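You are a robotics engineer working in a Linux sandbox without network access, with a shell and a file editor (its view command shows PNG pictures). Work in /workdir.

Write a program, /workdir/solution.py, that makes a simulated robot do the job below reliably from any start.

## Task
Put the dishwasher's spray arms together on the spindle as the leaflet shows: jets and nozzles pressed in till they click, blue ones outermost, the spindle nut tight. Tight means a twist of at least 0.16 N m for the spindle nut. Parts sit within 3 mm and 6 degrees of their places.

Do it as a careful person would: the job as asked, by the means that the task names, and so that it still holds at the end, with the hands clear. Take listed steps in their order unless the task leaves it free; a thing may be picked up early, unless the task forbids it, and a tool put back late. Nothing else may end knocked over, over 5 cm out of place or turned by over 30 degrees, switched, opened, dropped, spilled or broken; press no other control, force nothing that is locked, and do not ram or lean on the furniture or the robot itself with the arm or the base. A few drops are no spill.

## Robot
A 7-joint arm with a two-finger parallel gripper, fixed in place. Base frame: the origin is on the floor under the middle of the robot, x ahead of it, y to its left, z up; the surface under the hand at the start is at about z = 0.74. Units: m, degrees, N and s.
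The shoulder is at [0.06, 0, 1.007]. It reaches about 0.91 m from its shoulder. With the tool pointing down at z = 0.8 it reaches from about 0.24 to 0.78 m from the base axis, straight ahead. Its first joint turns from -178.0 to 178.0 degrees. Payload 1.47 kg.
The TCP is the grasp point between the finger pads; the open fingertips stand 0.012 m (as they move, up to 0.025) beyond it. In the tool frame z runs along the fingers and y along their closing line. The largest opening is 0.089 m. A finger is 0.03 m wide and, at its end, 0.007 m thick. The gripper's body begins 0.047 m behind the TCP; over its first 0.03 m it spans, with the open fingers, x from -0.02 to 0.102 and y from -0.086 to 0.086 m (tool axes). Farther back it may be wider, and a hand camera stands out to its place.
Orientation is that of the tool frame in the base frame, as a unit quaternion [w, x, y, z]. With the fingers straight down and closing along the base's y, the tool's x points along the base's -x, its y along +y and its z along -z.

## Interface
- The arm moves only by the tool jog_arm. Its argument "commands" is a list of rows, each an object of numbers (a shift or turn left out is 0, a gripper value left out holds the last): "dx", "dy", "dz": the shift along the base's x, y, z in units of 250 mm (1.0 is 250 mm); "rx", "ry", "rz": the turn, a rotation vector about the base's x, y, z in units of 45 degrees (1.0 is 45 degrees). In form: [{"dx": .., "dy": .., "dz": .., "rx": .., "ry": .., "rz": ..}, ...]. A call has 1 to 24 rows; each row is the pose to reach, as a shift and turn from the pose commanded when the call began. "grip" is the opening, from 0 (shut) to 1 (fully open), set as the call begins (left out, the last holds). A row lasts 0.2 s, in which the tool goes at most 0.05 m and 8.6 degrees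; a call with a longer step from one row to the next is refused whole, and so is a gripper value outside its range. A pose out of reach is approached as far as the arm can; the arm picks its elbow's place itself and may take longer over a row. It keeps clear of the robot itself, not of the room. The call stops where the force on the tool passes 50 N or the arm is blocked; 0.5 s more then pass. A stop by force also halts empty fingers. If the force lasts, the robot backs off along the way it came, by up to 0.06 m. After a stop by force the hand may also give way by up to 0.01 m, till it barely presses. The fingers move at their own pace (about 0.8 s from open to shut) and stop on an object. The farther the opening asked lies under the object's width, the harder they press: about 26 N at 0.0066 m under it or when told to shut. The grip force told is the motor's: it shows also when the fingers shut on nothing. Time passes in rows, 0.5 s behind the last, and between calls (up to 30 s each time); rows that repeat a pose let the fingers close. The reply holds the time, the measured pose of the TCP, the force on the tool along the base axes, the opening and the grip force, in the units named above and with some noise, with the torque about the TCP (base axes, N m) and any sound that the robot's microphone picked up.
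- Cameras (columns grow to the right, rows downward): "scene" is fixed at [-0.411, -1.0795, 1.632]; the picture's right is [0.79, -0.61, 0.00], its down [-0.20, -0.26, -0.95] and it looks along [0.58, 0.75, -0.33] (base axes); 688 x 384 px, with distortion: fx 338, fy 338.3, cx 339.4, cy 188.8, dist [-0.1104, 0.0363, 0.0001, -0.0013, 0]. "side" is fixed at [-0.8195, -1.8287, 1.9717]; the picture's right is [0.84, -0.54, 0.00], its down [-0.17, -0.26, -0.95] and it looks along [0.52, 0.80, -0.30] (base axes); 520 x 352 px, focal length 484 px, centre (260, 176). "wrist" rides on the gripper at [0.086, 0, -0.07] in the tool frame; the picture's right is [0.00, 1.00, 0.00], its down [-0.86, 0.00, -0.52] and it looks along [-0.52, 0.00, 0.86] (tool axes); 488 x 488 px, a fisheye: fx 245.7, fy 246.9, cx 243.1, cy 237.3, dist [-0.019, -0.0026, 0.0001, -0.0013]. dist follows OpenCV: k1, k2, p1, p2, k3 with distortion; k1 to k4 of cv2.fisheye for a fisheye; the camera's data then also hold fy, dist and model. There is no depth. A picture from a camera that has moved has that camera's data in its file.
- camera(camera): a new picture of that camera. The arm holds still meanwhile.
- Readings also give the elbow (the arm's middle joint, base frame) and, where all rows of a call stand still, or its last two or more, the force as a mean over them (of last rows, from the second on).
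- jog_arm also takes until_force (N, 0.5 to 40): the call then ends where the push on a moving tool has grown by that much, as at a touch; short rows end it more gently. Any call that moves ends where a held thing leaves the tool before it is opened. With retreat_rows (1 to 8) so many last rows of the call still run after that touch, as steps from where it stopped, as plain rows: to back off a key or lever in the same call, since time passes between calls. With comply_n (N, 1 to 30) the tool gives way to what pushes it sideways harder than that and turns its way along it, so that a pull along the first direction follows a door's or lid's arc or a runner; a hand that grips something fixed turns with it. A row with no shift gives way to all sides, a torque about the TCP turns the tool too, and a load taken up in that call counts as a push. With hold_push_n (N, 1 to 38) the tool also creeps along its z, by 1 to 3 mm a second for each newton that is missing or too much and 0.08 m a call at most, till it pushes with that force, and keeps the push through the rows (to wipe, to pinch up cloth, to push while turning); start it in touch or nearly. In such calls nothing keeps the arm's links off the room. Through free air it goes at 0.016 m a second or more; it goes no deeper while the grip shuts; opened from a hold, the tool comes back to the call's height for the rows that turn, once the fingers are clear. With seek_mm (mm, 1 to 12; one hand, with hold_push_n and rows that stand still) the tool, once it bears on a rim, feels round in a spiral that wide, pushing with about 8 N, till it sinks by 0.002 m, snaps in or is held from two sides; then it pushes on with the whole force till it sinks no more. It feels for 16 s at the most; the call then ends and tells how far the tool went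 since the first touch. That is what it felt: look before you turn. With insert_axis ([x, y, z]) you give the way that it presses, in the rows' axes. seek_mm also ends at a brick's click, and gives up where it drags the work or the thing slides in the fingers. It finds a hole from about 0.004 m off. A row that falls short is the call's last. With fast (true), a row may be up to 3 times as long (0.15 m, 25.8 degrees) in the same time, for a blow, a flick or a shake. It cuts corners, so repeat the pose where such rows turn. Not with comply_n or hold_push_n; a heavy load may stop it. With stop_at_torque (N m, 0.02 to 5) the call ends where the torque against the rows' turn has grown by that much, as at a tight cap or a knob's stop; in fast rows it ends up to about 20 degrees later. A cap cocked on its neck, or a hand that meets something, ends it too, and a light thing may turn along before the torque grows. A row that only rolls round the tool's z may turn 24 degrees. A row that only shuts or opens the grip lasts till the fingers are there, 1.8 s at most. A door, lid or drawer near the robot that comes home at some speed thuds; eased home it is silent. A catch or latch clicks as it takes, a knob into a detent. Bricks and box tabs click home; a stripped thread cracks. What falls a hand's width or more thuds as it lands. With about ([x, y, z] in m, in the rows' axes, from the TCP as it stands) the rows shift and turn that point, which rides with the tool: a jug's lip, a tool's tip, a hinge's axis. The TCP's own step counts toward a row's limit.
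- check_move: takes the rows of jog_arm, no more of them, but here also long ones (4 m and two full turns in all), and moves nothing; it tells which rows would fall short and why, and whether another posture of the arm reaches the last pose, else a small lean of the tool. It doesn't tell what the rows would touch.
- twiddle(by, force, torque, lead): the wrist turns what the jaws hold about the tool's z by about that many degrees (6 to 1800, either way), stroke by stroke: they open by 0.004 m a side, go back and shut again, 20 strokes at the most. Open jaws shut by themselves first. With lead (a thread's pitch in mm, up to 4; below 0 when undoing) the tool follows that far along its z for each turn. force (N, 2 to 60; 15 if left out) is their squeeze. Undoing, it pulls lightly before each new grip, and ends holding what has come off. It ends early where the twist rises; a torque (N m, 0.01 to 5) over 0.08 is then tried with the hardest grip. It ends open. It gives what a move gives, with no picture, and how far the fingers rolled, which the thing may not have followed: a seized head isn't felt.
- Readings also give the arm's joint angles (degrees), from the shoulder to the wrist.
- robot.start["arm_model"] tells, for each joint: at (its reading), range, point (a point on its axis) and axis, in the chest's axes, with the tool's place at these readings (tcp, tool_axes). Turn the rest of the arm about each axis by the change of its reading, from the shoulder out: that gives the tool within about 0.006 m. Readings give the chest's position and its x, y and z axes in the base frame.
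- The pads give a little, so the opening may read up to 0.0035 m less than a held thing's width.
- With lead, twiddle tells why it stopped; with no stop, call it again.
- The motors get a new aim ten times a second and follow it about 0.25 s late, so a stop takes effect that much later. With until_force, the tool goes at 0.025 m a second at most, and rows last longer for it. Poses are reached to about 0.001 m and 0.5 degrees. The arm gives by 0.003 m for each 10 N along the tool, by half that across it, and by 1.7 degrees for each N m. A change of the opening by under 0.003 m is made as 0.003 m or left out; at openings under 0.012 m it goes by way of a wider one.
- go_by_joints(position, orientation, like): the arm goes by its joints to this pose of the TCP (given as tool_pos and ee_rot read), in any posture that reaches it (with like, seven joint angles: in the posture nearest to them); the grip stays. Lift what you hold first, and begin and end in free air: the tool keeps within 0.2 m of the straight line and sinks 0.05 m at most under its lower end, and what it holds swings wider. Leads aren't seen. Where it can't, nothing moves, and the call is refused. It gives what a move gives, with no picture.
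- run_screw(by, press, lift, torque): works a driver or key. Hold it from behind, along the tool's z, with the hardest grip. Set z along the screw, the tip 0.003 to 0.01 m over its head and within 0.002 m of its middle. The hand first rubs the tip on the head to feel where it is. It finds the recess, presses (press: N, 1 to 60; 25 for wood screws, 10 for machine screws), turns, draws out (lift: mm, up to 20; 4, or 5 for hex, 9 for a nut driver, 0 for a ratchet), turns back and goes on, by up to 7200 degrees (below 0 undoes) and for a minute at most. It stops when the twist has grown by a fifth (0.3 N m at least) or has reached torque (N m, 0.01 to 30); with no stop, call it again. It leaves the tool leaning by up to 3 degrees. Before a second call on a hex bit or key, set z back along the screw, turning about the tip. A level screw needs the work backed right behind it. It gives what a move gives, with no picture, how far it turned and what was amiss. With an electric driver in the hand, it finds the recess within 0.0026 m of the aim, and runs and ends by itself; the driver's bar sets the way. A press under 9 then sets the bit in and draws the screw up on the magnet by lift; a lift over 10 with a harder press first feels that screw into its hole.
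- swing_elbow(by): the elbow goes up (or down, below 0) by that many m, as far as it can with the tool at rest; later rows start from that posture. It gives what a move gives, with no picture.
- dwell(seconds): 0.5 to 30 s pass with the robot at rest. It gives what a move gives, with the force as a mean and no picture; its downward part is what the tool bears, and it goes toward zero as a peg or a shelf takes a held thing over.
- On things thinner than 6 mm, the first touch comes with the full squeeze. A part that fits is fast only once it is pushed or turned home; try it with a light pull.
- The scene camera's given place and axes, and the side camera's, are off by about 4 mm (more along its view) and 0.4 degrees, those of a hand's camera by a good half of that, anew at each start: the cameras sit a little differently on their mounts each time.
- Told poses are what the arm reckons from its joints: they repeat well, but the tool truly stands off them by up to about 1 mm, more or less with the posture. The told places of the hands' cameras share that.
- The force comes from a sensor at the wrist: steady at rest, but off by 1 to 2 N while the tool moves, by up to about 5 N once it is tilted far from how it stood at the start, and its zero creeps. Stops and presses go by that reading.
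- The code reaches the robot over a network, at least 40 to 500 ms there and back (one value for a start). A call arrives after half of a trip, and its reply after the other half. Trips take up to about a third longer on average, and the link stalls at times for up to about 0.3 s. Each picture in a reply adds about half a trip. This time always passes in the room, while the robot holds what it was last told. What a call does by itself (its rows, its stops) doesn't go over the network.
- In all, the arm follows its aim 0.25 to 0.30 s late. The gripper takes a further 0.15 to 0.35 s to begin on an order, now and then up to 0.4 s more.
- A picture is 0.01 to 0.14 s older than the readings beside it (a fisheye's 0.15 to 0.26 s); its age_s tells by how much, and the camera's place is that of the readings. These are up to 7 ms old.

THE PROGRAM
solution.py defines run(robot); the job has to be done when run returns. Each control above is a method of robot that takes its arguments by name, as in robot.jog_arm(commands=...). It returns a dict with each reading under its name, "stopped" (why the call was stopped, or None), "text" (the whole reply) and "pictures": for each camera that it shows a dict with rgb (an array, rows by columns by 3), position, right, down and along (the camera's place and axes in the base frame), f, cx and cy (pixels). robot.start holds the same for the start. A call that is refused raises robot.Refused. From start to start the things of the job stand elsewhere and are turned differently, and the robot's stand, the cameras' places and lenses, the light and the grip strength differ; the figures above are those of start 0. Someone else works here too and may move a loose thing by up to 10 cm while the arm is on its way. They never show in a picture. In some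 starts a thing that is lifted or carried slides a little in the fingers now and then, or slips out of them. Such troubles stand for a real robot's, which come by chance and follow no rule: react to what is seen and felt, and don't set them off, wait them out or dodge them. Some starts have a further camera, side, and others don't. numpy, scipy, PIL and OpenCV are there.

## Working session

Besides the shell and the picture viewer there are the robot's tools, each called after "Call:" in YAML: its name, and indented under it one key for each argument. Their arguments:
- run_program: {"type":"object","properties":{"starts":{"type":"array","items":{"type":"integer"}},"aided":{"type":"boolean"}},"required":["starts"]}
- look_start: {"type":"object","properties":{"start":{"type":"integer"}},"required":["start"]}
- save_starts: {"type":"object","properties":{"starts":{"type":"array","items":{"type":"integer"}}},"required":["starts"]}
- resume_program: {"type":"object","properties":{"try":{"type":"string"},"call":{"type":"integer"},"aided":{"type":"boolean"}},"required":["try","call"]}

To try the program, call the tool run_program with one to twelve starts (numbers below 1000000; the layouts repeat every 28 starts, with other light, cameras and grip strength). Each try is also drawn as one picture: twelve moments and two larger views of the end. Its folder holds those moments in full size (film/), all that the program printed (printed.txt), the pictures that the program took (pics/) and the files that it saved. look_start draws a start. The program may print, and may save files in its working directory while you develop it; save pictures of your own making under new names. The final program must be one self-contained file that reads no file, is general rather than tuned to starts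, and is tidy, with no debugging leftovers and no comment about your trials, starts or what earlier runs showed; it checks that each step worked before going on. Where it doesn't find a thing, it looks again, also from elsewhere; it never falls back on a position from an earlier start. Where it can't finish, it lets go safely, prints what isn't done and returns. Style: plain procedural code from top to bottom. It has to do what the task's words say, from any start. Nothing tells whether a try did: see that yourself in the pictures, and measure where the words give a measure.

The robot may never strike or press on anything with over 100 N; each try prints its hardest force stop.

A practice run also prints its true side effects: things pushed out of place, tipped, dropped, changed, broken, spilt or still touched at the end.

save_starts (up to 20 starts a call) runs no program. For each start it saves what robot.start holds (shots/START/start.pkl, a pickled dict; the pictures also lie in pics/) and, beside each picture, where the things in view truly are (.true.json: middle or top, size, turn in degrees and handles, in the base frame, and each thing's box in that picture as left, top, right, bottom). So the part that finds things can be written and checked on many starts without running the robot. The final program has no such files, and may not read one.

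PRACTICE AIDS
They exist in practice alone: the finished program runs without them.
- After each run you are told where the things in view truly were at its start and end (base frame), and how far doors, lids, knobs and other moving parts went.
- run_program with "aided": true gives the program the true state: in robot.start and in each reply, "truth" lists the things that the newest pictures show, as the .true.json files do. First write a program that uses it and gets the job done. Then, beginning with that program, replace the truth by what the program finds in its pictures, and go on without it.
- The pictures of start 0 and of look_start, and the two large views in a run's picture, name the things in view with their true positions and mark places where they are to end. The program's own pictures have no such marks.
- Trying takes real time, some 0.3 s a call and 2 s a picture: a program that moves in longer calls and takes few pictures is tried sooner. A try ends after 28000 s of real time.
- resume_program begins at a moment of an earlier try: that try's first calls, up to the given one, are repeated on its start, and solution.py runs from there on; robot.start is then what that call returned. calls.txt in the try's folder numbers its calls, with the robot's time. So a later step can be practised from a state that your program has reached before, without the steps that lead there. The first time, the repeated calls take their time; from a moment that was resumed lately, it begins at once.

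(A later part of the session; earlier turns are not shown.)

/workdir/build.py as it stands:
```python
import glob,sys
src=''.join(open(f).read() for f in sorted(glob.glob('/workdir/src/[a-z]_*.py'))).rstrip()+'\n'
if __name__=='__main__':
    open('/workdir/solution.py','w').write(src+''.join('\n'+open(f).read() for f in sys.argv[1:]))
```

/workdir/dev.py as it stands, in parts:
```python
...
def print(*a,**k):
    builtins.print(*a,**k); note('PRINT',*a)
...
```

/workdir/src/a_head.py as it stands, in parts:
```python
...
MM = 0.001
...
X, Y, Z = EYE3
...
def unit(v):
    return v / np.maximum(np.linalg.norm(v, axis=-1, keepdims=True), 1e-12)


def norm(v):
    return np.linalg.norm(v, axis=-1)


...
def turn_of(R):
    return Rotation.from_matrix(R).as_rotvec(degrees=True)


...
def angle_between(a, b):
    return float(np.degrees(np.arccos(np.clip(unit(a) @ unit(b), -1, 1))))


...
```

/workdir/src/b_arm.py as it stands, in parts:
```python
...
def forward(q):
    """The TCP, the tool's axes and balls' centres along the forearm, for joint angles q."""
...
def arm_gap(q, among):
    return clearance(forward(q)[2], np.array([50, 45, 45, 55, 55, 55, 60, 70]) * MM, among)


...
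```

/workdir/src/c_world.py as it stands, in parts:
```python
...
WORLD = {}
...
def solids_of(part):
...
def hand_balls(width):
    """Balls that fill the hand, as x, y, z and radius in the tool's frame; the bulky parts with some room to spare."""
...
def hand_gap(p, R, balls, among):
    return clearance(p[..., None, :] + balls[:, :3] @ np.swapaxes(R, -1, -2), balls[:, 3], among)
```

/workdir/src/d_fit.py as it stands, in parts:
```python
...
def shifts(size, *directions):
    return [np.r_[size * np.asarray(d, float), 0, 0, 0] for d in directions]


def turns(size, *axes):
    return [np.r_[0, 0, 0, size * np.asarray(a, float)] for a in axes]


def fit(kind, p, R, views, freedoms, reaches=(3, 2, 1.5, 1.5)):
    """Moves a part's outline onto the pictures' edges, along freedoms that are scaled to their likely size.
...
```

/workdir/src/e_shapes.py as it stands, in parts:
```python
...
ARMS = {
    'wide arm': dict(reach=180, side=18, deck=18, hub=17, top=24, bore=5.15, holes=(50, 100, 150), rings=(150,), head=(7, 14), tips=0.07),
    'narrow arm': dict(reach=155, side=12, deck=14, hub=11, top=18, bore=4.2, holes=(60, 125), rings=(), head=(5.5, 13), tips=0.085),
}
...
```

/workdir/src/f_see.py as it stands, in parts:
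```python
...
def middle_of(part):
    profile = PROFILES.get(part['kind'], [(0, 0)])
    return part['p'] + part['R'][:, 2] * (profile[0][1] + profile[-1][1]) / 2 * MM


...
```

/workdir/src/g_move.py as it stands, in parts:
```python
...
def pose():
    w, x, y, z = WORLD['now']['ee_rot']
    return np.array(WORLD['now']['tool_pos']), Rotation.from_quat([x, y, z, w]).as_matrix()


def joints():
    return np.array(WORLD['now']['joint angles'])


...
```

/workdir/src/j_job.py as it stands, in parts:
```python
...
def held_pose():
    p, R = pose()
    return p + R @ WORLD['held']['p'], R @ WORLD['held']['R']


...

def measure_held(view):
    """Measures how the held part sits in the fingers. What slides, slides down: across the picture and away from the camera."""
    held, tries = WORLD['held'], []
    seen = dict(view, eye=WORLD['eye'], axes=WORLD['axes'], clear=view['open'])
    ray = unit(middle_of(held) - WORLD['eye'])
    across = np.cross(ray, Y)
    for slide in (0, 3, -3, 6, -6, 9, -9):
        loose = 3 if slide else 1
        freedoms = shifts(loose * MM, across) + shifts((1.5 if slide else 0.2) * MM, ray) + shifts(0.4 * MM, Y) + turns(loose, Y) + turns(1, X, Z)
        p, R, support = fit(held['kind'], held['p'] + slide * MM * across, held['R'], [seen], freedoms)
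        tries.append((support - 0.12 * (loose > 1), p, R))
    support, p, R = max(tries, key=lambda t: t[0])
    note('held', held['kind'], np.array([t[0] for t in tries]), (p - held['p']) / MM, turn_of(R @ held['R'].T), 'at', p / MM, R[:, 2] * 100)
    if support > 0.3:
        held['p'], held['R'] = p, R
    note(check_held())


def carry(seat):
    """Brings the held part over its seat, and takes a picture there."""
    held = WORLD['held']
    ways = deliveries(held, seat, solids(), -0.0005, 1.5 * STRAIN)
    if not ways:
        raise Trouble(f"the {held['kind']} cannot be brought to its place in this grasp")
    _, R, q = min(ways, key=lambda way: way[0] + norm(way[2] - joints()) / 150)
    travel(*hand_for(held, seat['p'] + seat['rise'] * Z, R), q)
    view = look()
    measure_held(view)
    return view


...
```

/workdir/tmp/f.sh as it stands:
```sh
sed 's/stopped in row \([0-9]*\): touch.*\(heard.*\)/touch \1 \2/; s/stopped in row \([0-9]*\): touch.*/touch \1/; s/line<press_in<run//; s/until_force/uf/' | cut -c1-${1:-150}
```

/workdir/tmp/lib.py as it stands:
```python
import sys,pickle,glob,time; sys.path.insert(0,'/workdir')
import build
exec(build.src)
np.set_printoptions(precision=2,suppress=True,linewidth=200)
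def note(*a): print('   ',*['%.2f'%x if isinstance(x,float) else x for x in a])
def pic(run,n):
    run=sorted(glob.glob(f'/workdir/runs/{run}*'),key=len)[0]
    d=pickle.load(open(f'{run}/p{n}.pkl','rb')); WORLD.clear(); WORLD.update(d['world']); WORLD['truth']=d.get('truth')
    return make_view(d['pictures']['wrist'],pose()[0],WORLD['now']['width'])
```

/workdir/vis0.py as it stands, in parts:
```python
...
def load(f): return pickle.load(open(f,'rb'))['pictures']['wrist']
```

```bash
cd /workdir && sed -n 120,200p runs/024_start10/log.txt | bash tmp/f.sh 260
```

```text
79 164s line<take<move_aside  [633.2 115.8 766.3] e[ 0.3 -0.6  0.3] F[-0.5, -0.1, 0.1] w32.3  
80 166s grip<take<move_aside  [633.2 115.9 766.3] e[ 0.3 -0.5  0.3] F[-0.5, -0.1, 0.0] w17.9  
81 168s line<take<move_aside  [633.4 116.3 796.1] e[ 0.5 -0.1  0.1] F[-0.2, -0.1, -0.2] w17.9  
82 170s line<travel<lay_down  [633.6 116.2 860.2] e[ 0.2 -0.1  0.2] F[-0.3, -0.1, -0.4] w17.9  
83 172s by_joints<travel<lay_down  [422.2 338.8 804.4] e[-0.  -1.   0.6] F[-0.1, -0.1, -0.3] w17.9   q[ 30.  19.  13. 122.  -7.  40. -12.]
84 PIC look<lay_down<move_aside cpu 20
    held grey jet [0.78 0.2  0.15 0.07 0.13 0.05 0.08] [-0.05 -0.03 -0.04] [-0.   -0.23  0.14] at [-6.37 -0.03 19.33] [99.94  0.25  3.5 ]
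    true-est (tool) [ 2.2 -0.1 -2. ] tilt true 90 est 92.1
85 176s line<lay_down<move_aside {'uf': 5} [422.3 339.1 766.7] e[ 0.1 -0.7 -0.1] F[-0.3, -0.2, -0.2] w17.9  
86 178s grip<let_go<lay_down  [422.3 339.2 766.8] e[ 0.1 -0.6 -0. ] F[-0.3, -0.1, -0.1] w30.4  
87 180s line<lay_down<move_aside  [422.5 338.2 807.3] e[ 0.2 -1.   0.5] F[-0.4, 0.0, -0.5] w30.4  
    TAKE wide arm [533.21 -10.72 739.43] axis [0. 0. 1.] tool [-0.01  0.62 -0.79] total 0.98 False
88 189s grip<take<fetch  [422.5 338.2 807.1] e[ 0.2 -1.   0.3] F[-0.4, -0.1, -0.3] w50.4  
89 190s line<travel<take  [422.6 337.4 860. ] e[ 0.1 -0.8 -0. ] F[-0.5, -0.4, 0.0] w50.4  
90 194s by_joints<travel<take  [533.2 -18.8 829.5] e[-0.2 -0.9  0.1] F[-0.7, -0.3, 0.3] w50.4   q[ -17.   21.    0.  117.   41.   62. -135.]
91 PIC look<take<fetch cpu 28
    arm again 0.78
92 196s line<take<fetch  [531.8 -18.  804.4] e[ 0.5 -0.4  0. ] F[-0.5, -0.6, 0.1] w50.4  
93 199s line<take<fetch {'uf': 5} [531.9 -18.2 769.1] e[ 0.6 -0.6 -0.3] F[-0.5, -0.3, 0.1] w50.4  
94 PIC look<take<fetch cpu 28
    beside 0.90 [ 0.25 -0.15  0.91] 0.00
95 202s grip<take<fetch  [531.7 -18.2 769.2] e[ 0.4 -0.6 -0.2] F[-0.3, -0.4, -0.1] w36.0  
96 204s line<take<fetch  [531.  -18.5 799.8] e[-0.3 -0.9  0.4] F[-0.9, -0.4, -2.4] w36.0  
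97 206s line<travel<carry  [531.4 -19.1 860.4] e[ 0.4 -0.6  0.4] F[-0.7, -0.4, -2.4] w36.0  
98 208s by_joints<travel<carry  [652.1 -12.6 999.7] e[ 0.4 -0.9 -0.3] F[-0.4, -0.4, -2.2] w36.0   q[ -10.   30.   -7.   77.   40.   88. -114.]
99 210s line<travel<carry  [651.3 -12.5 910. ] e[-0.4 -0.8 -0.4] F[-0.7, -0.2, -2.3] w36.0  
100 PIC look<carry<thread_on cpu 28
    held wide arm [0.88 0.53 0.68 0.25 0.25 0.26 0.28] [-0.08 -0.05 -0.2 ] [-0.    0.15 -0.12] at [-11.53  -0.05  26.88] [ 61.42  -0.13 -78.91]
    true-est (tool) [-0.4  0.8  0.6] tilt true 0 est 0.3
101 212s line<thread_on<run  [651.5 -12.2 901.8] e[-0.3 -0.7 -0.5] F[-0.7, -0.3, -2.3] w36.0  
102 214s line<thread_on<run {'uf': 7} [652.4 -11.7 881. ] e[ 0.6 -0.2 70.7] F[-0.7, -0.4, -1.8] w36.0 touch 7
    seated [ 0.64 -0.14 67.72]
103 223s thread_on<run<_run {'hold_push_n': 6, 'seek_mm': 4, 'insert_axis': [0, 0, -1]} [649.7 -11.5 818.5] e F[-0.9, -0.6, -2.0] w36.0 stopped in row 2: it sank and bears again, or is held from two sides; the commanded pose is now the measured one ['the tool 
104 225s line<thread_on<run {'uf': 7} [649.9 -11.5 818.5] e[0.2 0.  8.2] F[-1.1, -0.5, -2.5] w36.0 touch 3
    seated [-1.94  0.14  5.25]
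105 231s thread_on<run<_run {'hold_push_n': 6, 'seek_mm': 4, 'insert_axis': [0, 0, -1]} [649.2 -12.  818.4] e F[0.8, -0.5, -1.8] w36.0 stopped in row 2: it sank and bears again, or is held from two sides; the commanded pose is now the measured one ['the tool w
106 233s line<thread_on<run {'uf': 7} [649.5 -11.7 818.4] e[0.3 0.3 8.1] F[-0.4, -0.3, -2.1] w36.0 touch 3
    seated [-2.23 -0.06  5.15]
107 238s thread_on<run<_run {'hold_push_n': 6, 'seek_mm': 4, 'insert_axis': [0, 0, -1]} [649.2 -12.  818.4] e F[1.0, -0.9, -1.5] w36.0 stopped in row 2: it sank and bears again, or is held from two sides; the commanded pose is now the measured one ['the tool w
    PRINT wide arm: the wide arm sticks on the spindle
108 240s recover<run<_run {'seconds': 1} [649.2 -11.9 818.6] e F[0.0, -1.0, -2.6] w36.0  
109 242s line<recover<run  [649.3 -11.8 848.7] e[0.1 0.1 0.1] F[-0.2, -0.6, -2.4] w36.0  
110 248s line<travel<lay_down  [649.1 -12.  940. ] e[-0.2 -0.2 -0. ] F[-0.5, -0.2, -2.4] w36.0  
111 250s by_joints<travel<lay_down  [540.2 -31.9 900.1] e[ 0.1 -0.4  0.1] F[-0.5, -0.4, -2.4] w36.0   q[ -16.   16.   -4.  113.   39.   72. -129.]
112 252s line<travel<lay_down  [539.8 -30.9 803.8] e[-0.3  0.6  0.1] F[-0.3, -0.4, -2.2] w36.0  
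113 PIC look<lay_down<recover cpu 31
    held wide arm [0.3  0.16 0.28 0.16 0.09 0.19 0.11] [-0.26 -0.24 -0.21] [-0.35 -0.44 -0.46] at [-11.79  -0.28  26.67] [ 62.02  -1.11 -78.44]
    true-est (tool) [-6.1  0.7  7.3] tilt true 0 est 0.6
114 256s line<lay_down<recover {'uf': 5} [539.9 -31.3 777.7] e[-0.2  0.2 11. ] F[-0.4, -0.4, -2.0] w36.0 touch 9
    PRINT wide arm: something has been put in the way
115 258s recover<run<_run {'seconds': 1} [540.  -31.3 777.8] e F[-0.5, -0.3, -2.0] w36.0  
116 260s line<recover<run  [540.3 -31.1 807.9] e[0.3 0.2 0.1] F[-0.5, -0.4, -2.3] w36.0  
117 264s by_joints<travel<lay_down  [540.2 -32.1 859.8] e[-0.4 -0.7 -0.2] F[-0.4, -0.3, -2.4] w36.0   q[ -16.   20.   -3.  114.   40.   68. -132.]
118 266s line<travel<lay_down  [540.4 -30.9 804.3] e[-0.2  0.5  0.4] F[-0.4, -0.4, -2.3] w36.0  
119 PIC look<lay_down<recover cpu 34
    held wide arm [0.34 0.14 0.22 0.27 0.11 0.28 0.15] [ 0.22 -0.32  0.22] [-0.3   0.41 -0.14] at [-11.57  -0.6   26.89] [ 61.45  -1.67 -78.87]
    true-est (tool) [-6.1  0.8  6.7] tilt true 1 est 0.4
120 270s line<lay_down<recover {'uf': 5} [541.5 -31.7 777.9] e[ 0.9 -0.3 11. ] F[-0.5, -0.3, -2.0] w36.0 touch 10
    PRINT wide arm: something has been put in the way
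121 272s recover<run<_run {'seconds': 1} [540.6 -31.2 777.7] e F[-0.1, -0.8, -0.5] w36.0  
122 274s line<recover<run  [540.3 -30.6 807.3] e[-0.3  0.6 -0.4] F[-0.4, -0.3, -2.2] w36.0  
123 278s by_joints<travel<lay_down  [540.8 -31.2 860.4] e[-0.3  0.3  0.4] F[-0.4, -0.4, -2.2] w36.0   q[ -14.   20.   -6.  113.   40.   69. -132.]
124 279s line<travel<lay_down  [541.  -31.4 804.7] e[-0.1  0.1  0.6] F[-0.4, -0.3, -2.1] w36.0  
125 PIC look<lay_down<recover cpu 37
    held wide arm [0.3  0.18 0.18 0.1  0.12 0.27 0.1 ] [ 0.05 -0.16  0.07] [ 0.21 -0.41  0.3 ] at [-11.52  -0.76  26.96] [ 62.03  -1.06 -78.43]
    true-est (tool) [-5.2  1.4  6.5] tilt true 1 est 0.7
126 283s line<lay_down<recover {'uf': 5} [541.8 -31.8 777.8] e[ 0.7 -0.3 10.7] F[-0.6, -0.9, -1.2] w36.0 touch 9
    PRINT wide arm: something has been put in the way
127 285s recover<run<_run {'seconds': 1} [541.9 -31.3 777.8] e F[-0.1, -0.4, -0.4] w36.0  
128 288s line<recover<run  [541.  -31.9 807.6] e[-0.9 -0.6 -0.2] F[-0.5, -0.2, -2.2] w36.0  
129 293s by_joints<travel<lay_down  [541.2 -32.  860.3] e[ 0.1 -0.2  0.3] F[-0.2, -0.1, -1.6] w36.0   q[ -15.   20.   -4.  113.   41.   68. -132.]
130 294s line<travel<lay_down  [541.  -31.5 804.3] e[-0.1  0.3  0.4] F[-0.5, -0.3, -2.1] w36.0  
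131 PIC look<lay_down<recover cpu 41
    held wide arm [0.32 0.16 0.15 0.28 0.12 0.28 0.12] [ 0.02 -0.13  0.01] [0.33 0.43 0.25] at [-11.5   -0.89  26.98] [ 61.44  -0.35 -78.9 ]
    true-est (tool) [-6.5  1.2  6.4] tilt true 1 est 0.6
132 298s line<lay_down<recover {'uf': 5} [541.3 -31.7 777.7] e[ 0.2  0.1 10.8] F[-0.3, -0.3, -1.9] w36.0 touch 10
    PRINT wide arm: something has been put in the way
133 300s grip<look_at_arms<_run  [541.1 -31.4 777.4] e[-0.2  0.3 -0.3] F[-0.5, -0.2, 0.6] w88.8  
134 302s line<travel<look_at_arms  [541.2 -31.3 859.4] e[ 0.1  0.1 -0.6] F[-0.6, -0.4, 0.5] w88.8  
135 306s by_joints<travel<look_at_arms  [ 556.8   -3.9 1060.7] e[-0.1  0.2  0.7] F[-0.4, -0.2, 0.3] w88.8   q[  1.  -8.  -1. 115.  -0.  58.  -0.]
136 308s line<travel<look_at_arms  [556.9  -3.9 971. ] e[0.  0.2 0.3] F[-0.3, -0.2, 0.5] w88.8  
```

```bash
cd /workdir && for s in 0:503 14:671 2:786 4:752 16:570; do n=${s#*:}; echo == $s; sed -n $((n-9)),$((n+2))p runs/024_start${s%:*}/log.txt | bash tmp/f.sh 220; done
```

```text
== 0:503
    arm narrow arm 0.72 [-0.32 -0.94  0.23] 53.39 [0.26 0.03]
326 530s line<trials<_run  [723.4 -84.1 875.9] e[-0.8  1.3 -2.1] F[-0.8, -0.3, 0.9] w14.7  
327 532s line<trials<_run  [724.9 -86.  878.5] e[ 0.7 -0.6  0.5] F[-0.9, -0.3, 0.8] w14.7  
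328 533s line<trials<_run  [724.7 -86.  874.1] e[ 0.5 -0.6  1.1] F[-0.7, -0.3, 0.9] w14.7  
329 PIC look<trials<_run cpu 56
330 536s line<trials<_run {'uf': 8} [725.5 -86.2 854.1] e[ 1.3 -0.8 10.8] F[-0.8, 0.2, 4.0] w14.7 touch 11
331 PIC look<trials<_run cpu 56
    TRIAL 0.12 -1.25 1.00 0.50 2.97   False
332 541s line<trials<_run {'uf': 21} [732.6 -89.1 849.4] e[ 7.1 -2.9 35.3] F[-2.1, -1.2, 6.1] w14.7 stopped in row 22: the arm was blocked (hand on something outside); the commanded pose is now the measured one ['the wri
    PRINT stopped in row 22: the arm was blocked (hand on something outside); the commanded pose is now the measured one
333 543s recover<_run<run {'seconds': 1} [732.8 -89.1 849.6] e F[-1.3, -0.5, 6.0] w14.7  ['hardest press of base, trunk or arm so far: 55 N', 'stops so far: 1']
334 545s line<recover<_run  [731.8 -88.8 875.6] e[-1.   0.3 -4. ] F[-0.8, -0.4, 0.8] w14.7  ['hardest press of base, trunk or arm so far: 55 N', 'stops so far: 1']
== 14:671
455 680s line<trials<_run  [ 629.8 -229.5  887.3] e[ 0.4 -0.3  0.4] F[-0.1, -0.6, 0.0] w14.3  
456 PIC look<trials<_run cpu 68
    held nozzle [0.53 0.21 0.63 0.18 0.29 0.16 0.11] [ 3.37 -0.36 -0.41] [  0.19 -10.13  -1.69] at [-13.84  -0.05  16.78] [98.23  0.48 18.73]
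    true-est (tool) [0.2 0.4 0.3] tilt true 7 est 6.1
    arm narrow arm 0.74 [-0.6   1.14  0.31] 55.82 [ 0.15 -0.11]
457 682s line<trials<_run  [ 623.5 -229.1  873.3] e[-0.  -1.3  0.5] F[0.1, -0.5, 0.0] w14.3  
458 683s line<trials<_run  [ 624.  -228.   867.9] e[ 0.5 -0.2  0.1] F[0.3, -0.5, 0.2] w14.3  
459 PIC look<trials<_run cpu 68
460 685s line<trials<_run {'uf': 8} [ 623.9 -229.   856. ] e[ 0.4 -1.2 17.8] F[-0.2, -0.9, 2.3] w14.3 stopped in row 8: the arm was blocked (forearm on something outside); the commanded pose is now the measured one ['the
    PRINT stopped in row 8: the arm was blocked (forearm on something outside); the commanded pose is now the measured one
461 687s recover<_run<run {'seconds': 1} [ 624.1 -229.   856.2] e F[-0.1, -1.0, 2.1] w14.3  ['stops so far: 1']
462 688s line<recover<_run  [ 623.9 -229.1  885.5] e[-0.2 -0.1 -0.7] F[0.3, -0.7, 0.1] w14.3  ['stops so far: 1']
== 2:786
544 846s line<trials<_run  [ 577.  -333.2  877.9] e[ 0.2 -0.4 -0.1] F[0.4, -0.9, 0.4] w14.4  
545 PIC look<trials<_run cpu 68
    held nozzle [0.7  0.2  0.17 0.24 0.12 0.08 0.12] [-0.06 -0.03 -0.09] [ 0.    0.08 -0.01] at [-10.23   0.13  19.38] [98.28  0.2  18.45]
    true-est (tool) [ 1.4  0.1 -0.9] tilt true 4 est 2.4
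    arm narrow arm 0.73 [-1.29 -0.98 -0.6 ] 60.67 [-0.55 -0.09]
546 848s line<trials<_run  [ 575.7 -334.3  869. ] e[ 0.7 -0.  -0.3] F[0.8, -1.1, 0.6] w14.4  
547 849s line<trials<_run  [ 575.8 -334.6  864.2] e[ 0.8 -0.3 -0.1] F[0.4, -1.0, 0.2] w14.4  
548 PIC look<trials<_run cpu 68
549 852s line<trials<_run {'uf': 8} [ 577.4 -337.3  850.3] e[ 2.4 -3.  15.7] F[-0.4, -2.6, 2.4] w14.4 stopped in row 10: the arm was blocked (forearm on something outside); the commanded pose is now the measured one ['th
    PRINT stopped in row 10: the arm was blocked (forearm on something outside); the commanded pose is now the measured one
550 854s recover<_run<run {'seconds': 1} [ 577.4 -337.1  850.1] e F[-0.3, -2.6, 2.3] w14.4  ['the forearm leant on something, up to 5 N', 'hardest press of base, trunk or arm so far: 31 N', 'stops so far: 1']
551 855s line<recover<_run  [ 576.7 -337.   879.9] e[-0.7  0.1 -0.2] F[0.4, -1.2, 0.2] w14.4  ['the forearm leant on something, up to 6 N', 'hardest press of base, trunk or arm so far: 31 N', 'stops so far: 1']
== 4:752
498 746s line<trials<_run  [594.1 -41.6 884.7] e[0.6 0.  0.6] F[0.5, -0.6, 0.8] w14.8  
499 PIC look<trials<_run cpu 69
    held nozzle [0.75 0.45 0.24 0.19 0.07 0.19 0.17] [-0.    0.01  0.  ] [-0.   -0.11 -0.  ] at [-16.18   0.04  21.97] [97.7  -1.16 21.3 ]
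    true-est (tool) [ 3.8 -0.1 -4.7] tilt true 2 est 0.8
    arm narrow arm 0.58 [ 0.01 -0.41 -0.07] 62.92 [0.03 0.11]
500 748s line<trials<_run  [593.6 -40.9 873.6] e[0.6 0.1 0.5] F[0.3, -0.4, 1.1] w14.8  
501 749s line<trials<_run  [593.4 -41.  868.4] e[ 0.4 -0.   0.3] F[0.1, -0.7, 1.1] w14.8  
502 PIC look<trials<_run cpu 69
503 752s line<trials<_run {'uf': 8} [595.9 -42.7 852.9] e[ 2.9 -1.7 14.5] F[-0.1, -0.9, 3.7] w14.8 stopped in row 10: the arm was blocked (hand on something outside); the commanded pose is now the measured one ['the wris
    PRINT stopped in row 10: the arm was blocked (hand on something outside); the commanded pose is now the measured one
504 754s recover<_run<run {'seconds': 1} [596.  -42.7 852.9] e F[0.0, -0.7, 3.2] w14.8  ['the wrist leant on something, up to 8 N', 'stops so far: 1']
505 756s line<recover<_run  [595.8 -42.2 881.3] e[-0.2  0.5 -1.6] F[0.4, -0.7, 1.1] w14.8  ['the wrist leant on something, up to 7 N', 'stops so far: 1']
== 16:570
393 PIC look<look_at_arms<_run cpu 69
    arm narrow arm 0.53 [-0.57  0.03 -0.08] 47.62 [-0.06 -0.03]
    arm narrow arm 0.53 [-0.57  0.03 -0.08] 47.62 [-0.06 -0.03]
    arm wide arm 0.87 [-0.38 -0.15  0.25] 89.66 [-0.21 -0.11]
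394 596s grip<turn_arm<square_arms  [ 556.3 -106.6  970.9] e[-0.2  0.   0.2] F[-0.7, -0.7, 1.3] w39.6  
395 598s by_joints<travel<turn_arm  [741.2  -6.4 939.5] e[-0.5  0.4 -0.5] F[-0.1, 0.4, 0.3] w39.6   q[ -1.  49.   0.  50.  -0.  82. -48.]
396 600s line<travel<turn_arm  [741.6  -7.  905.1] e[-0.1 -0.2 -0.6] F[0.3, 0.2, 0.3] w39.6  
397 602s line<turn_arm<square_arms {'uf': 5} [742.   -7.  865.6] e[ 0.3 -0.2 -0.1] F[0.0, -0.1, 0.2] w39.6  
398 604s grip<turn_arm<square_arms  [742.   -7.1 865.7] e[ 0.3 -0.3  0. ] F[0.1, -0.1, 0.2] w14.8  
    PRINT the narrow arm could not be taken
399 606s recover<_run<run {'seconds': 1} [742.   -7.1 865.7] e F[0.0, -0.3, 0.3] w14.8  
400 607s grip<recover<_run  [742.   -7.1 865.7] e[0. 0. 0.] F[0.2, 0.1, 0.0] w26.4  
```

```bash
cd /workdir && cat > tmp/t40.py <<'E'
exec(open('/workdir/tmp/lib.py').read())
for run,n in (('024_start0',331),('024_start14',459),('024_start2',548),('024_start4',502)):
    v=pic(run,n); q=joints(); p,R,L=forward(q)
    print(run,'q',q,'tcp',pose()[0],'toolz',R[:,2],'toolx',R[:,0],'elbow',WORLD['now']['elbow'])
    print(' links',np.round(L*1000).tolist())
    names=list(WORLD['fixed'])
    for nm,s in WORLD['fixed'].items():
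        g=arm_gap(q,[s]); h=hand_gap(p,R,hand_balls(0.015),[s])
        if min(g,h)<0.049: print('   ',nm,'arm %.0f hand %.0f'%(g*1e3,h*1e3))
    for part in WORLD['parts']:
        g=arm_gap(q,solids_of(part)); h=hand_gap(p,R,hand_balls(0.015),solids_of(part))
        if min(g,h)<0.049: print('   ',part['kind'],'arm %.0f hand %.0f'%(g*1e3,h*1e3))
E
python3 tmp/t40.py; grep -h "leant\|hardest press" runs/02[1-4]*/log.txt | sed 's/.*\[\(.the [a-z]* leant[^]]*\)\]/\1/' | cut -c1-200 | sort | uniq -c | sort -rn | head -20; grep -l "leant" runs/*/log.txt
```

```text
024_start0 q [ 26.4  88.4 -32.2  42.1 -62.6  97.2 119.6] tcp [ 0.73 -0.09  0.85] toolz [ 0.03 -0.97  0.24] toolx [0.04 0.24 0.97] elbow [0.336, 0.1061, 0.971]
 links [[654.0, 161.0, 834.0], [628.0, 150.0, 793.0], [681.0, 172.0, 875.0], [596.0, 160.0, 872.0], [537.0, 159.0, 910.0], [479.0, 158.0, 948.0], [407.0, 132.0, 960.0], [336.0, 106.0, 971.0]]
    table arm 8 hand -1
    rack arm 13 hand -2
    nozzle arm 12 hand 50
    grey jet arm 50 hand 47
    grey jet arm 2 hand 8
    wide arm arm 50 hand 12
    narrow arm arm 50 hand -10
024_start14 q [ -50.9   89.2   16.8   34.9   70.8  118.  -121. ] tcp [ 0.62 -0.23  0.87] toolz [0.26 0.93 0.26] toolx [-0.11 -0.24  0.96] elbow [0.257, -0.218, 0.9609]
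 links [[493.0, -448.0, 839.0], [513.0, -466.0, 881.0], [473.0, -430.0, 796.0], [447.0, -410.0, 876.0], [402.0, -373.0, 914.0], [356.0, -335.0, 951.0], [307.0, -277.0, 956.0], [257.0, -218.0, 961.0]]
    table arm 11 hand 8
    nut arm 50 hand 23
    wide arm arm 50 hand 34
    narrow arm arm 50 hand 3
024_start2 q [ -63.9   86.7   20.    40.8   68.3  113.8 -121.4] tcp [ 0.58 -0.33  0.86] toolz [0.48 0.84 0.27] toolx [-0.13 -0.23  0.96] elbow [0.206, -0.2572, 0.9741]
 links [[397.0, -518.0, 838.0], [414.0, -541.0, 879.0], [380.0, -496.0, 796.0], [358.0, -476.0, 877.0], [320.0, -433.0, 917.0], [282.0, -390.0, 957.0], [244.0, -324.0, 966.0], [206.0, -257.0, 975.0]]
    table arm 11 hand 4
    wide arm arm 50 hand 45
    narrow arm arm 50 hand -0
024_start4 q [ -49.8   72.4   29.5   74.2   54.5  107.2 -135.5] tcp [ 0.59 -0.04  0.87] toolz [-0.01  0.96  0.29] toolx [-0.03 -0.29  0.96] elbow [0.2691, -0.207, 1.052]
 links [[541.0, -293.0, 847.0], [575.0, -304.0, 882.0], [506.0, -283.0, 812.0], [492.0, -287.0, 897.0], [444.0, -281.0, 947.0], [395.0, -275.0, 997.0], [332.0, -241.0, 1025.0], [269.0, -207.0, 1052.0]]
    table arm 27 hand 1
    things right arm 49 hand 43
    wide arm arm 50 hand 25
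    nut arm 50 hand 32
    narrow arm arm 50 hand 3
      1 577 893s line<scan<recover  [ 420.2 -420.8  937.1] e[ 0.5 -0.8 -0.3] F[0.3, -0.2, -0.4] w88.3  ['hardest press of base, trunk or arm so far: 31 N', 'stops so far: 1']
      1 575 891s line<scan<recover  [ 419.6 -286.6  937.6] e[-0.1 -0.9  0.2] F[0.1, -0.3, -0.2] w88.3  ['hardest press of base, trunk or arm so far: 31 N', 'stops so far: 1']
      1 573 888s line<scan<recover  [420.2 -65.8 937.3] e[ 0.5 -0.1 -0.1] F[0.0, -0.6, 0.0] w88.3  ['hardest press of base, trunk or arm so far: 31 N', 'stops so far: 1']
      1 571 886s line<scan<recover  [419.2 133.8 936.9] e[-0.5 -0.5 -0.5] F[0.3, -0.5, -0.2] w88.3  ['hardest press of base, trunk or arm so far: 31 N', 'stops so far: 1']
      1 569 884s line<scan<recover  [614.6 134.5 940.1] e[-0.3  0.2 -0.6] F[0.3, -0.6, -0.1] w88.3  ['hardest press of base, trunk or arm so far: 31 N', 'stops so far: 1']
      1 567 881s line<scan<recover  [614.6 -65.7 940.2] e[-0.3 -0.  -0.5] F[0.2, -0.4, -0.1] w88.3  ['hardest press of base, trunk or arm so far: 31 N', 'stops so far: 1']
      1 565 878s line<scan<recover  [ 614.7 -284.9  940.8] e[-0.2  0.8  0.1] F[0.5, -0.3, 0.4] w88.3  ['hardest press of base, trunk or arm so far: 31 N', 'stops so far: 1']
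      1 563 876s by_joints<travel<scan  [ 615.1 -420.6  940.6] e[ 0.2 -0.6 -0.1] F[0.0, -0.5, -0.1] w88.3  ['hardest press of base, trunk or arm so far: 31 N', 'stops so far: 1'] q[-33.  39. -10.  70.  18.  6
      1 562 874s line<travel<scan  [ 484.2 -338.4  860.2] e[ 0.2 -0.7  0.2] F[0.4, -0.4, 0.4] w88.3  ['hardest press of base, trunk or arm so far: 31 N', 'stops so far: 1']
      1 561 873s grip<scan<recover  [ 484.  -337.7  807.2] e[-0.2  0.1  0. ] F[0.2, -0.1, 0.3] w88.3  ['hardest press of base, trunk or arm so far: 31 N', 'stops so far: 1']
      1 560 871s line<lay_down<recover  [ 484.  -337.6  807.4] e[-0.2  0.2  0.2] F[0.3, -0.1, 0.3] w26.2  ['hardest press of base, trunk or arm so far: 31 N', 'stops so far: 1']
      1 559 870s grip<let_go<lay_down  [ 484.2 -337.8  767.2] e[-0.   0.2  0. ] F[0.4, -0.3, 0.7] w26.2  ['hardest press of base, trunk or arm so far: 31 N', 'stops so far: 1']
      1 558 868s line<lay_down<recover {'until_force': 5} [ 484.1 -337.8  767. ] e[-0.1  0.2 -0.2] F[0.4, -0.1, 0.5] w14.4  ['hardest press of base, trunk or arm so far: 31 N', 'stops so far: 1']
      1 556 865s line<travel<lay_down  [ 484.3 -338.1  803.5] e[ 0.1 -0.1 -0.7] F[0.1, -0.3, 0.0] w14.4  ['hardest press of base, trunk or arm so far: 31 N', 'stops so far: 1']
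      1 555 863s by_joints<travel<lay_down  [ 484.4 -337.6  900. ] e[0.2 0.4 0. ] F[0.7, -0.7, 0.4] w14.4  ['hardest press of base, trunk or arm so far: 31 N', 'stops so far: 1'] q[ -27.   18.  -13.  106.    
      1 554 861s by_joints<travel<lay_down  [ 556.6 -267.6  892.3] e[ 0.2  0.3 -0.2] F[1.0, -0.4, 0.5] w14.4  ['hardest press of base, trunk or arm so far: 31 N', 'stops so far: 1'] q[ -52.   41.   10.   80. 
      1 553 860s line<travel<lay_down  [ 575.9 -337.7 1000. ] e[-0.  -0.3  0. ] F[0.8, -1.0, 0.1] w14.4  ['hardest press of base, trunk or arm so far: 31 N', 'stops so far: 1']
      1 552 858s line<travel<lay_down  [ 575.9 -337.4  899.1] e[-0.8 -0.4 -0.9] F[0.6, -0.7, 0.2] w14.4  ['hardest press of base, trunk or arm so far: 31 N', 'stops so far: 1']
      1 550 856s line<trials<_run  [ 541.  -298.4  889.9] e[ 0.1 -0.2 -0.2] F[0.4, 1.0, -0.6] w22.3  ['hardest press of base, trunk or arm so far: 55 N', 'stops so far: 1']
      1 549 855s grip<let_go<trials  [ 540.4 -298.7  860.1] e[-0.5 -0.5  0. ] F[0.4, 0.6, -0.7] w22.3  ['hardest press of base, trunk or arm so far: 55 N', 'stops so far: 1']
runs/024_start0/log.txt
runs/024_start14/log.txt
runs/024_start2/log.txt
runs/024_start4/log.txt
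```

```bash
cd /workdir && cat tmp/t36.py; echo ------; cat tmp/t37.py; echo -----; cat tmp/t38.py; ls tmp/*.pkl; nproc
```

```text
exec(open('/workdir/tmp/lib.py').read())
def note(*a): pass
def check_held(): return ''
def armfit(v,arm,hole,tipped,facing):
    seat=seat_on_spindle(arm['kind'])['p']; WIRES['mounted arm']=arm_edges(arm['kind'],arm['filled']); tries=[]
    for R in rot(2,facing+np.arange(-6,7,2.)):
        o=R[:,0]*np.sign(hole[0]); R=swing(Z,Z+(0.085 if tipped else 1e-6)*o)@R
        fr=shifts(0.7*MM,X,Y)+shifts(0.3*MM,Z)+turns(3,Z)+turns(1,R[:,1])+turns(1.5,R[:,0])
        tries.append(fit('mounted arm',seat+tipped*0.9*MM*Z,R,[v],fr,(5,3,2,1.5,1.5)))
    return max(tries,key=lambda t:t[2])
out=[]
for run in sys.argv[1:]:
    for i,r in enumerate(pickle.load(open(f'runs/{run}/trials.pkl','rb'))):
        res=dict(r,run=run,i=i)
        for k in 'BCD':
            if k not in r: continue
            v=pic(run,r[k]); arm=mounted_part('narrow arm'); hole=np.array([r['hole'],0,0.014]); measure_held(v)
            p,R,s=armfit(v,arm,hole,k!='B',heading(arm['R'][:,0]))
            hp,hR=held_pose(); tip=(hp-0.010*hR[:,2]-p)@R-hole; tip[:2]*=np.sign(hole[0])
            o=R[:,0]*np.sign(hole[0])
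            res['f'+k]=dict(tip=tip/MM,head=heading(R[:,0]),tilt=-o[2]*57.3,roll=R[2,1]*57.3*np.sign(hole[0]),s=s,c=(p-seat_on_spindle('narrow arm')['p'])/MM,ax=hR[:,2]@R*57.3*np.sign(hole[0]))
        out.append(res)
pickle.dump(out,open(f'tmp/fits_{sys.argv[1]}.pkl','wb'))
------
import pickle,numpy as np,glob
np.set_printoptions(precision=1,suppress=True,linewidth=200)
T=[r for f in glob.glob('tmp/fits_024*.pkl') for r in pickle.load(open(f,'rb'))]
if __name__=='__main__':
  for r in T:
    if r['run'] in('024_start6','024_start9'):
        B,C=r['fB'],r['fC']
        print(r['run'][9:],r['i'],'s',r['share'],'B',B['tip'],'C',C['tip'],'dhead %.1f tilt %.1f roll %.1f sup %.2f h %.1f'%(C['head']-B['head'],C['tilt'],C['roll'],C['s'],r['h']),(r['fb'],r['fD']['tip']) if 'fD' in r else '')
-----
__name__='x'
exec(open('tmp/t37.py').read())
import cv2
im=np.full((620,1240,3),255,np.uint8)
def cls(r,k='C'):
    t=r['f'+k]['tip']; return 'deep' if t[2]<-3.3 else 'in' if t[2]<-0.7 and np.hypot(*t[:2])<2.5 else 'deck'
cnt={}
for r in T:
    B,C=r['fB'],r['fC']; sg=np.sign(r['hole']); kick=abs(C['head']-B['head']+0.4*sg)>1.2 and cls(r)=='deck'
    c='kick' if kick else cls(r); cnt[c,r['share']]=cnt.get((c,r['share']),0)+1
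    col={'kick':(0,0,255),'deck':(0,0,0),'in':(255,0,0),'deep':(0,180,0)}[c]
    for x0,t in ((310,B['tip']),(930,C['tip'])):
        cv2.circle(im,(int(x0+t[0]*60),int(310-t[1]*sg*60)),4,col,-1 if sg>0 else 1)
for x0 in (310,930):
    for k in (1,2,3): cv2.circle(im,(x0,310),60*k,(200,200,200),1)
cv2.putText(im,'B: right=outward, up=toward robot; red kick, black deck, blue shallow, green deep',(5,15),0,0.5,(0,0,0)); cv2.imwrite('tmp/a.png',im)
print(sorted(cnt.items()))
for fb in ('radial','circle','seek'):
    print(fb)
    for r in sorted((r for r in T if r['fb']==fb and 'fD' in r and cls(r)!='deep' and abs(r['fC']['tip'][1])<2.5),key=lambda r:-r['fC']['tip'][2]): print('  ',r['fC']['tip']*[1,np.sign(r['hole']),1],'>',r['fD']['tip']*[1,np.sign(r['hole']),1],end=';')
    print()
tmp/S013_start1.pkl
tmp/S013_start11.pkl
tmp/S013_start3.pkl
tmp/S013_start4.pkl
tmp/S014_start0.pkl
tmp/S014_start13.pkl
tmp/S014_start15.pkl
tmp/S014_start18.pkl
tmp/S014_start22.pkl
tmp/S014_start25.pkl
tmp/S014_start7.pkl
tmp/S014_start9.pkl
tmp/W013_start1.pkl
tmp/W013_start11.pkl
tmp/W013_start3.pkl
tmp/W013_start4.pkl
tmp/W014_start0.pkl
tmp/W014_start13.pkl
tmp/W014_start15.pkl
tmp/W014_start18.pkl
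tmp/W014_start22.pkl
tmp/W014_start25.pkl
tmp/W014_start7.pkl
tmp/W014_start9.pkl
tmp/fits_024_start0.pkl
tmp/fits_024_start9.pkl
2
```

```bash
cd /workdir && grep -h -A0 "held nozzle" runs/023*/log.txt | sed 's/.* at //' | awk '{gsub(/[][]/,"");printf "%.0f %.0f | %.0f %.0f\n",$1,$3,$4,$6}' | sort | uniq -c | sort -rn | head -30; echo; grep -h "held grey jet\|held blue" runs/023*/log.txt | sed 's/.* at //' | awk '{gsub(/[][]/,"");printf "%.0f %.0f\n",$4/5,$6/5}' | sort | uniq -c | sort -rn | head -20
```

```text
    169 0 0 | 0 0
     14 -16 19 | 100 1
      9 -17 19 | 100 1
      8 -17 21 | 100 -8
      8 -17 18 | 100 2
      8 -16 18 | 100 0
      7 -16 18 | 100 1
      6 -17 18 | 100 1
      5 -16 19 | 100 3
      4 -6 18 | 100 1
      4 -17 20 | 100 -6
      4 -17 17 | 100 4
      4 -16 18 | 100 -1
      3 -17 21 | 99 -11
      3 -17 21 | 100 -9
      3 -16 19 | 100 0
      3 -16 18 | 100 5
      3 -16 17 | 100 0
      2 -6 18 | 100 -0
      2 -17 21 | 100 -7
      2 -17 21 | 100 -10
      2 -17 20 | 100 -8
      2 -17 20 | 100 -7
      2 -17 19 | 100 0
      2 -17 19 | 100 -1
      2 -17 18 | 100 0
      2 -17 17 | 100 2
      2 -17 17 | 100 -0
      2 -16 19 | 100 -0
      2 -16 18 | 100 -0

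     42 20 -2
     29 20 0
     22 -20 0
     15 20 -1
     11 -20 -0
      8 20 1
      5 20 -3
      4 0 0
      2 -0 0
      2 -0 -0
      1 4 -20
      1 18 9
      1 13 15
      1 -20 1
      1 -20 -1
      1 -19 -5
      1 -18 -9
      1 -18 -8
      1 -16 -12
```

```bash
cd /workdir && cat > tmp/t41.py <<'E'
exec(open('/workdir/tmp/lib.py').read())
import re,os
N={'ring':'bearing ring','spacer':'spacer sleeve','nut':'spindle nut','grey jet':'grey wash jet','blue jet':'blue drive jet','nozzle':'brass rinse nozzle','wide arm':'wide wash arm','narrow arm':'narrow rinse arm'}
out=[]
for run in sorted(glob.glob('runs/02[1-4]_*')):
    for m in re.finditer(r'^(\d+) PIC look<(carry|lay_down)',open(run+'/log.txt').read(),re.M):
        d=pickle.load(open(f'{run}/p{m[1]}.pkl','rb')); WORLD.clear(); WORLD.update(d['world']); h=WORLD['held']
        if not d.get('truth'): continue
        p,R=held_pose(); c=middle_of(dict(h,p=p,R=R))+(R[:,2]*ARMS[h['kind']]['top']/2*MM if h['kind'] in ARMS else 0)
        T=[t for t in d['truth'] if t['name']==N[h['kind']]]
        if not T: continue
        t=min(T,key=lambda t:norm(c-t['centre'])); e=(t['centre']-c)@pose()[1]/MM
        out.append((run,int(m[1]),m[2],h['kind'],e,h['down'],-Z@pose()[1],t['tilt'],angle_between(R[:,2],Z)))
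pickle.dump(out,open('tmp/held_true.pkl','wb'))
print(len(out))
for o in out:
    if norm(o[4])>2.6: print(o[0][5:],*o[1:4],o[4].round(1),'pick',o[5].round(1),'now',o[6].round(1),o[7],round(o[8]))
E
python3 tmp/t41.py
```

```text
473
021_start0 151 lay_down nozzle [ 3.2 -0.4  0.3] pick [-0.  0.  1.] now [-0.  0.  1.] 87 90
021_start0 237 lay_down nozzle [ 4.2 -0.   1. ] pick [-0.  0.  1.] now [0. 0. 1.] 90 91
021_start5 174 lay_down nozzle [11.6  0.4 -2.6] pick [0.1 0.1 1. ] now [0.1 0.1 1. ] 84 90
021_start7 178 lay_down nozzle [10.6 -0.5 -1.2] pick [ 0. -0.  1.] now [-0. -0.  1.] 85 90
021_start9 138 lay_down nozzle [11.4  0.4 -0.9] pick [-0.  0.  1.] now [0. 0. 1.] 86 91
023_start10 54 lay_down narrow arm [-1.  -0.4  3.1] pick [0. 0. 1.] now [0. 0. 1.] 0 0
023_start10 239 carry blue jet [1.7 0.1 3.3] pick [ 0.1 -0.   1. ] now [-1.   0.   0.1] 2 0
023_start10 263 carry spacer [ 1.5 -0.8 -2.3] pick [-0.4  0.   0.9] now [-0.4 -0.   0.9] 0 0
023_start10 398 lay_down nozzle [12.4  0.3 -1.3] pick [-0. -0.  1.] now [-0. -0.  1.] 89 91
023_start11 449 carry nozzle [-2.7 -0.2  1.7] pick [0. 0. 1.] now [-1. -0.  0.] 1 1
023_start2 370 lay_down nozzle [11.  -0.8  0.9] pick [-0. -0.  1.] now [-0. -0.  1.] 88 91
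023_start2 414 lay_down nozzle [11.  -0.7  1.3] pick [ 0. -0.  1.] now [ 0. -0.  1.] 88 91
023_start2 536 lay_down nozzle [11.5 -0.2 -0.3] pick [0. 0. 1.] now [0. 0. 1.] 89 90
023_start4 84 carry wide arm [-2.   0.   3.1] pick [-0.4 -0.   0.9] now [-0.4 -0.   0.9] 1 0
023_start4 536 carry nozzle [-2.5 -0.1  1.8] pick [0. 0. 1.] now [-1.  0.  0.] 1 0
023_start4 604 lay_down nozzle [11.8  0.1  0. ] pick [ 0. -0.  1.] now [ 0. -0.  1.] 88 90
023_start5 234 carry grey jet [-2.5 -0.7  1.5] pick [0.1 0.  1. ] now [-1.  -0.   0.1] 0 0
023_start5 453 lay_down nozzle [9.5 0.6 1.6] pick [0. 0. 1.] now [ 0. -0.  1.] 60 90
023_start6 99 carry grey jet [-0.1 -1.6 -3.2] pick [ 0.1 -0.   1. ] now [-1.  -0.   0.1] 1 0
023_start6 210 carry blue jet [-0.8 -0.9 -2.5] pick [0.1 0.  1. ] now [-1.  -0.   0.1] 1 0
023_start7 471 lay_down nozzle [10.7  0.4  1.9] pick [-0.  0.  1.] now [-0.  0.  1.] 57 91
023_start9 547 lay_down nozzle [ 6.3 -0.  -1.4] pick [-0.  0.  1.] now [0. 0. 1.] 127 94
023_start9 594 lay_down nozzle [10.5  0.   0.7] pick [ 0. -0.  1.] now [ 0. -0.  1.] 87 90
024_start0 339 lay_down nozzle [ 8.1 -0.5 -0.7] pick [0. 0. 1.] now [-0.  0.  1.] 115 101
024_start10 84 lay_down grey jet [ 2.2 -0.1 -2. ] pick [ 0. -0.  1.] now [0. 0. 1.] 90 92
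024_start10 113 lay_down wide arm [-6.2  0.4  7.2] pick [-0.6 -0.   0.8] now [-0.6  0.   0.8] 0 0
024_start10 119 lay_down wide arm [-5.9  0.4  6.9] pick [-0.6 -0.   0.8] now [-0.6  0.   0.8] 1 0
024_start10 125 lay_down wide arm [-5.1  1.3  6.6] pick [-0.6 -0.   0.8] now [-0.6  0.   0.8] 1 0
024_start10 131 lay_down wide arm [-6.6  1.1  6.3] pick [-0.6 -0.   0.8] now [-0.6  0.   0.8] 1 0
024_start16 54 lay_down grey jet [ 1.   0.7 -2.9] pick [0. 0. 1.] now [0. 0. 1.] 90 93
024_start2 557 lay_down nozzle [ 2.5  0.8 -2.1] pick [ 0. -0.  1.] now [ 0. -0.  1.] 99 101
024_start4 509 lay_down nozzle [ 4.1 -0.3 -4.7] pick [0. 0. 1.] now [ 0. -0.  1.] 105 102
024_start5 444 lay_down nozzle [ 1.  -0.4 -2.9] pick [0. 0. 1.] now [0. 0. 1.] 112 96
024_start6 419 lay_down nozzle [-2.  -0.8  1.6] pick [-0.  0.  1.] now [-0.  0.  1.] 89 91
```

```bash
cd /workdir && cp -r src tmp/src_024 && python3 - <<'E'
import re
p='src/j_job.py'; s=open(p).read()
old=s[s.index('def measure_held(view):'):s.index('def carry(seat):')]
new='''def measure_held(view):
    """Measures how the held part sits in the fingers: as before, or slid the way that its weight or a push from below acts."""
    held, down = WORLD['held'], -Z @ view['R']
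    seen = dict(view, eye=WORLD['eye'], axes=WORLD['axes'], clear=view['open'])
    ray, square = unit(middle_of(held) - WORLD['eye']), shifts(0.4 * MM, Y) + turns(1, X, Z)
    tries = [fit(held['kind'], held['p'], held['R'], [seen], shifts(MM, np.cross(ray, Y)) + shifts(0.2 * MM, ray) + turns(1, Y) + square)]
    ways = [(down, (-12, -9, -6, -3, 0, 3, 6, 9, 12))] + [(held['down'], (3, 6, 9))] * (angle_between(down, held['down']) > 20)
    for way, slides in ways:
        way = unit(way * [1, 0, 1])
        freedoms = shifts(2 * MM, way) + shifts(0.5 * MM, np.cross(way, Y)) + turns(3, Y) + square
        tries += [fit(held['kind'], held['p'] + slide * MM * way, held['R'], [seen], freedoms) for slide in slides]
    p, R, support = max(tries, key=lambda t: t[2] + 0.12 * (t is tries[0]))
    note('held', held['kind'], np.array([t[2] for t in tries]), (p - held['p']) / MM, turn_of(R @ held['R'].T), 'at', p / MM, R[:, 2] * 100)
    if support > 0.35:
        held['p'], held['R'] = p, R
    note(check_held())


'''
open(p,'w').write(s.replace(old,new))
open('tmp/old_held.py','w').write(old.replace('def measure_held','def measure_held_old'))
E
cat > tmp/t42.py <<'E'
exec(open('/workdir/tmp/lib.py').read())
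exec(open('/workdir/tmp/old_held.py').read())
def note(*a): pass
def check_held(): return ''
N={'ring':'bearing ring','spacer':'spacer sleeve','nut':'spindle nut','grey jet':'grey wash jet','blue jet':'blue drive jet','nozzle':'brass rinse nozzle','wide arm':'wide wash arm','narrow arm':'narrow rinse arm'}
def err():
    h=WORLD['held']; p,R=held_pose(); c=middle_of(dict(h,p=p,R=R))+(R[:,2]*ARMS[h['kind']]['top']/2*MM if h['kind'] in ARMS else 0)
    t=min([t for t in WORLD['truth'] if t['name']==N[h['kind']]],key=lambda t:norm(c-t['centre'])); return (t['centre']-c)@pose()[1]/MM
E=[]
for o in pickle.load(open('tmp/held_true.pkl','rb')):
    es=[]
    for f in (measure_held_old,measure_held):
        v=pic(o[0][5:],o[1]); f(v); es.append(err())
    E.append([o[4]]+es)
    if max(map(norm,es))>2.8 or norm(es[0]-es[1])>1.5: print(o[0][5:],*o[1:4],o[4].round(1),es[0].round(1),es[1].round(1))
E=np.array(E); print(np.median(norm(E),0),np.percentile(norm(E),90,0))
E
time python3 tmp/t42.py
```

```text
021_start0 151 lay_down nozzle [ 3.2 -0.4  0.3] [ 0.1 -0.5 -1. ] [ 3.3 -0.5 -4.1]
021_start0 237 lay_down nozzle [ 4.2 -0.   1. ] [ 0.7 -0.2  0.1] [ 4.3 -0.2 -4.3]
021_start5 174 lay_down nozzle [11.6  0.4 -2.6] [ 6.2 -0.  -6.1] [ 10.7   0.5 -11. ]
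021_start7 178 lay_down nozzle [10.6 -0.5 -1.2] [ 5.8 -0.5 -5.8] [10.4 -0.6 -9.9]
021_start9 138 lay_down nozzle [11.4  0.4 -0.9] [ 4.1  0.4 -5.4] [ 11.6   0.2 -10.7]
023_start0 647 lay_down nozzle [-0.4  0.2 -0.2] [-0.2  0.1 -0.1] [ 2.4  0.2 -2.4]
023_start10 34 carry ring [-1.8  0.2  0.5] [-1.6 -0.   0.7] [ 3.8  0.4 -6.1]
023_start10 398 lay_down nozzle [12.4  0.3 -1.3] [ 8.7  0.4 -7.8] [ 12.3   0.7 -11.2]
023_start11 449 carry nozzle [-2.7 -0.2  1.7] [-2.7 -0.2  1.7] [-2.7 -0.2  1.7]
023_start2 370 lay_down nozzle [11.  -0.8  0.9] [ 3.4 -1.2 -3.6] [11.  -0.8 -9.6]
023_start2 414 lay_down nozzle [11.  -0.7  1.3] [ 4.6 -0.9 -4.3] [10.9 -0.7 -9.2]
023_start2 536 lay_down nozzle [11.5 -0.2 -0.3] [ 4.3 -0.1 -4. ] [11.4  0.  -9.7]
023_start4 536 carry nozzle [-2.5 -0.1  1.8] [-1.8 -0.1  2.5] [-1.8 -0.1  2.5]
023_start4 604 lay_down nozzle [11.8  0.1  0. ] [ 5.6 -0.  -4.9] [11.7  0.2 -9.4]
023_start5 234 carry grey jet [-2.5 -0.7  1.5] [-1.7 -0.7  2.4] [-1.7 -0.7  2.4]
023_start5 453 lay_down nozzle [9.5 0.6 1.6] [ 6.8  0.7 -3.6] [ 9.4  0.7 -6.6]
023_start6 34 carry ring [-0.7 -0.8  1.2] [-0.3 -0.5  1.5] [ 0.7 -0.7  0.4]
023_start6 99 carry grey jet [-0.1 -1.6 -3.2] [ 0.4 -1.6 -2.6] [ 0.4 -1.6 -2.6]
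023_start7 471 lay_down nozzle [10.7  0.4  1.9] [ 5.4  0.3 -3.1] [10.5  0.3 -8.7]
023_start8 53 lay_down narrow arm [-0.3 -0.2  1.6] [-0.8 -0.1  1.1] [ 0.3 -0.2 -0. ]
023_start9 547 lay_down nozzle [ 6.3 -0.  -1.4] [ 5.8  0.4 -2. ] [ 5.8  0.4 -2. ]
023_start9 594 lay_down nozzle [10.5  0.   0.7] [ 4.   0.  -4.6] [10.6  0.2 -9.2]
024_start0 339 lay_down nozzle [ 8.1 -0.5 -0.7] [ 4.2 -0.4 -5.4] [ 7.9 -0.2 -5.6]
024_start10 84 lay_down grey jet [ 2.2 -0.1 -2. ] [ 2.2 -0.1 -2. ] [ 2.2 -0.1 -2. ]
024_start10 113 lay_down wide arm [-6.2  0.4  7.2] [-6.1  0.7  7.3] [-1.   0.4  0.1]
024_start10 119 lay_down wide arm [-5.9  0.4  6.9] [-6.1  0.8  6.7] [-1.   0.  -0.2]
024_start10 125 lay_down wide arm [-5.1  1.3  6.6] [-5.2  1.4  6.5] [ 0.1  0.6 -0.6]
024_start10 131 lay_down wide arm [-6.6  1.1  6.3] [-6.5  1.2  6.4] [-1.4  0.4 -0.4]
024_start16 54 lay_down grey jet [ 1.   0.7 -2.9] [ 1.5  0.8 -2.4] [ 1.5  0.8 -2.4]
024_start16 149 lay_down nozzle [ 0.3 -0.8 -1.1] [ 0.1 -1.  -1.3] [ 2.4 -0.9 -4.1]
024_start2 557 lay_down nozzle [ 2.5  0.8 -2.1] [ 2.5  0.9 -2.1] [ 2.5  0.9 -2.1]
024_start4 509 lay_down nozzle [ 4.1 -0.3 -4.7] [ 4.2 -0.2 -4.6] [ 4.2 -0.2 -4.6]
024_start5 444 lay_down nozzle [ 1.  -0.4 -2.9] [ 1.  -0.5 -2.9] [ 1.  -0.5 -2.9]
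[1.14 1.1  1.1 ] [2.26 2.12 2.15]
real	1m20.548s
user	1m18.300s
sys	0m2.288s
```

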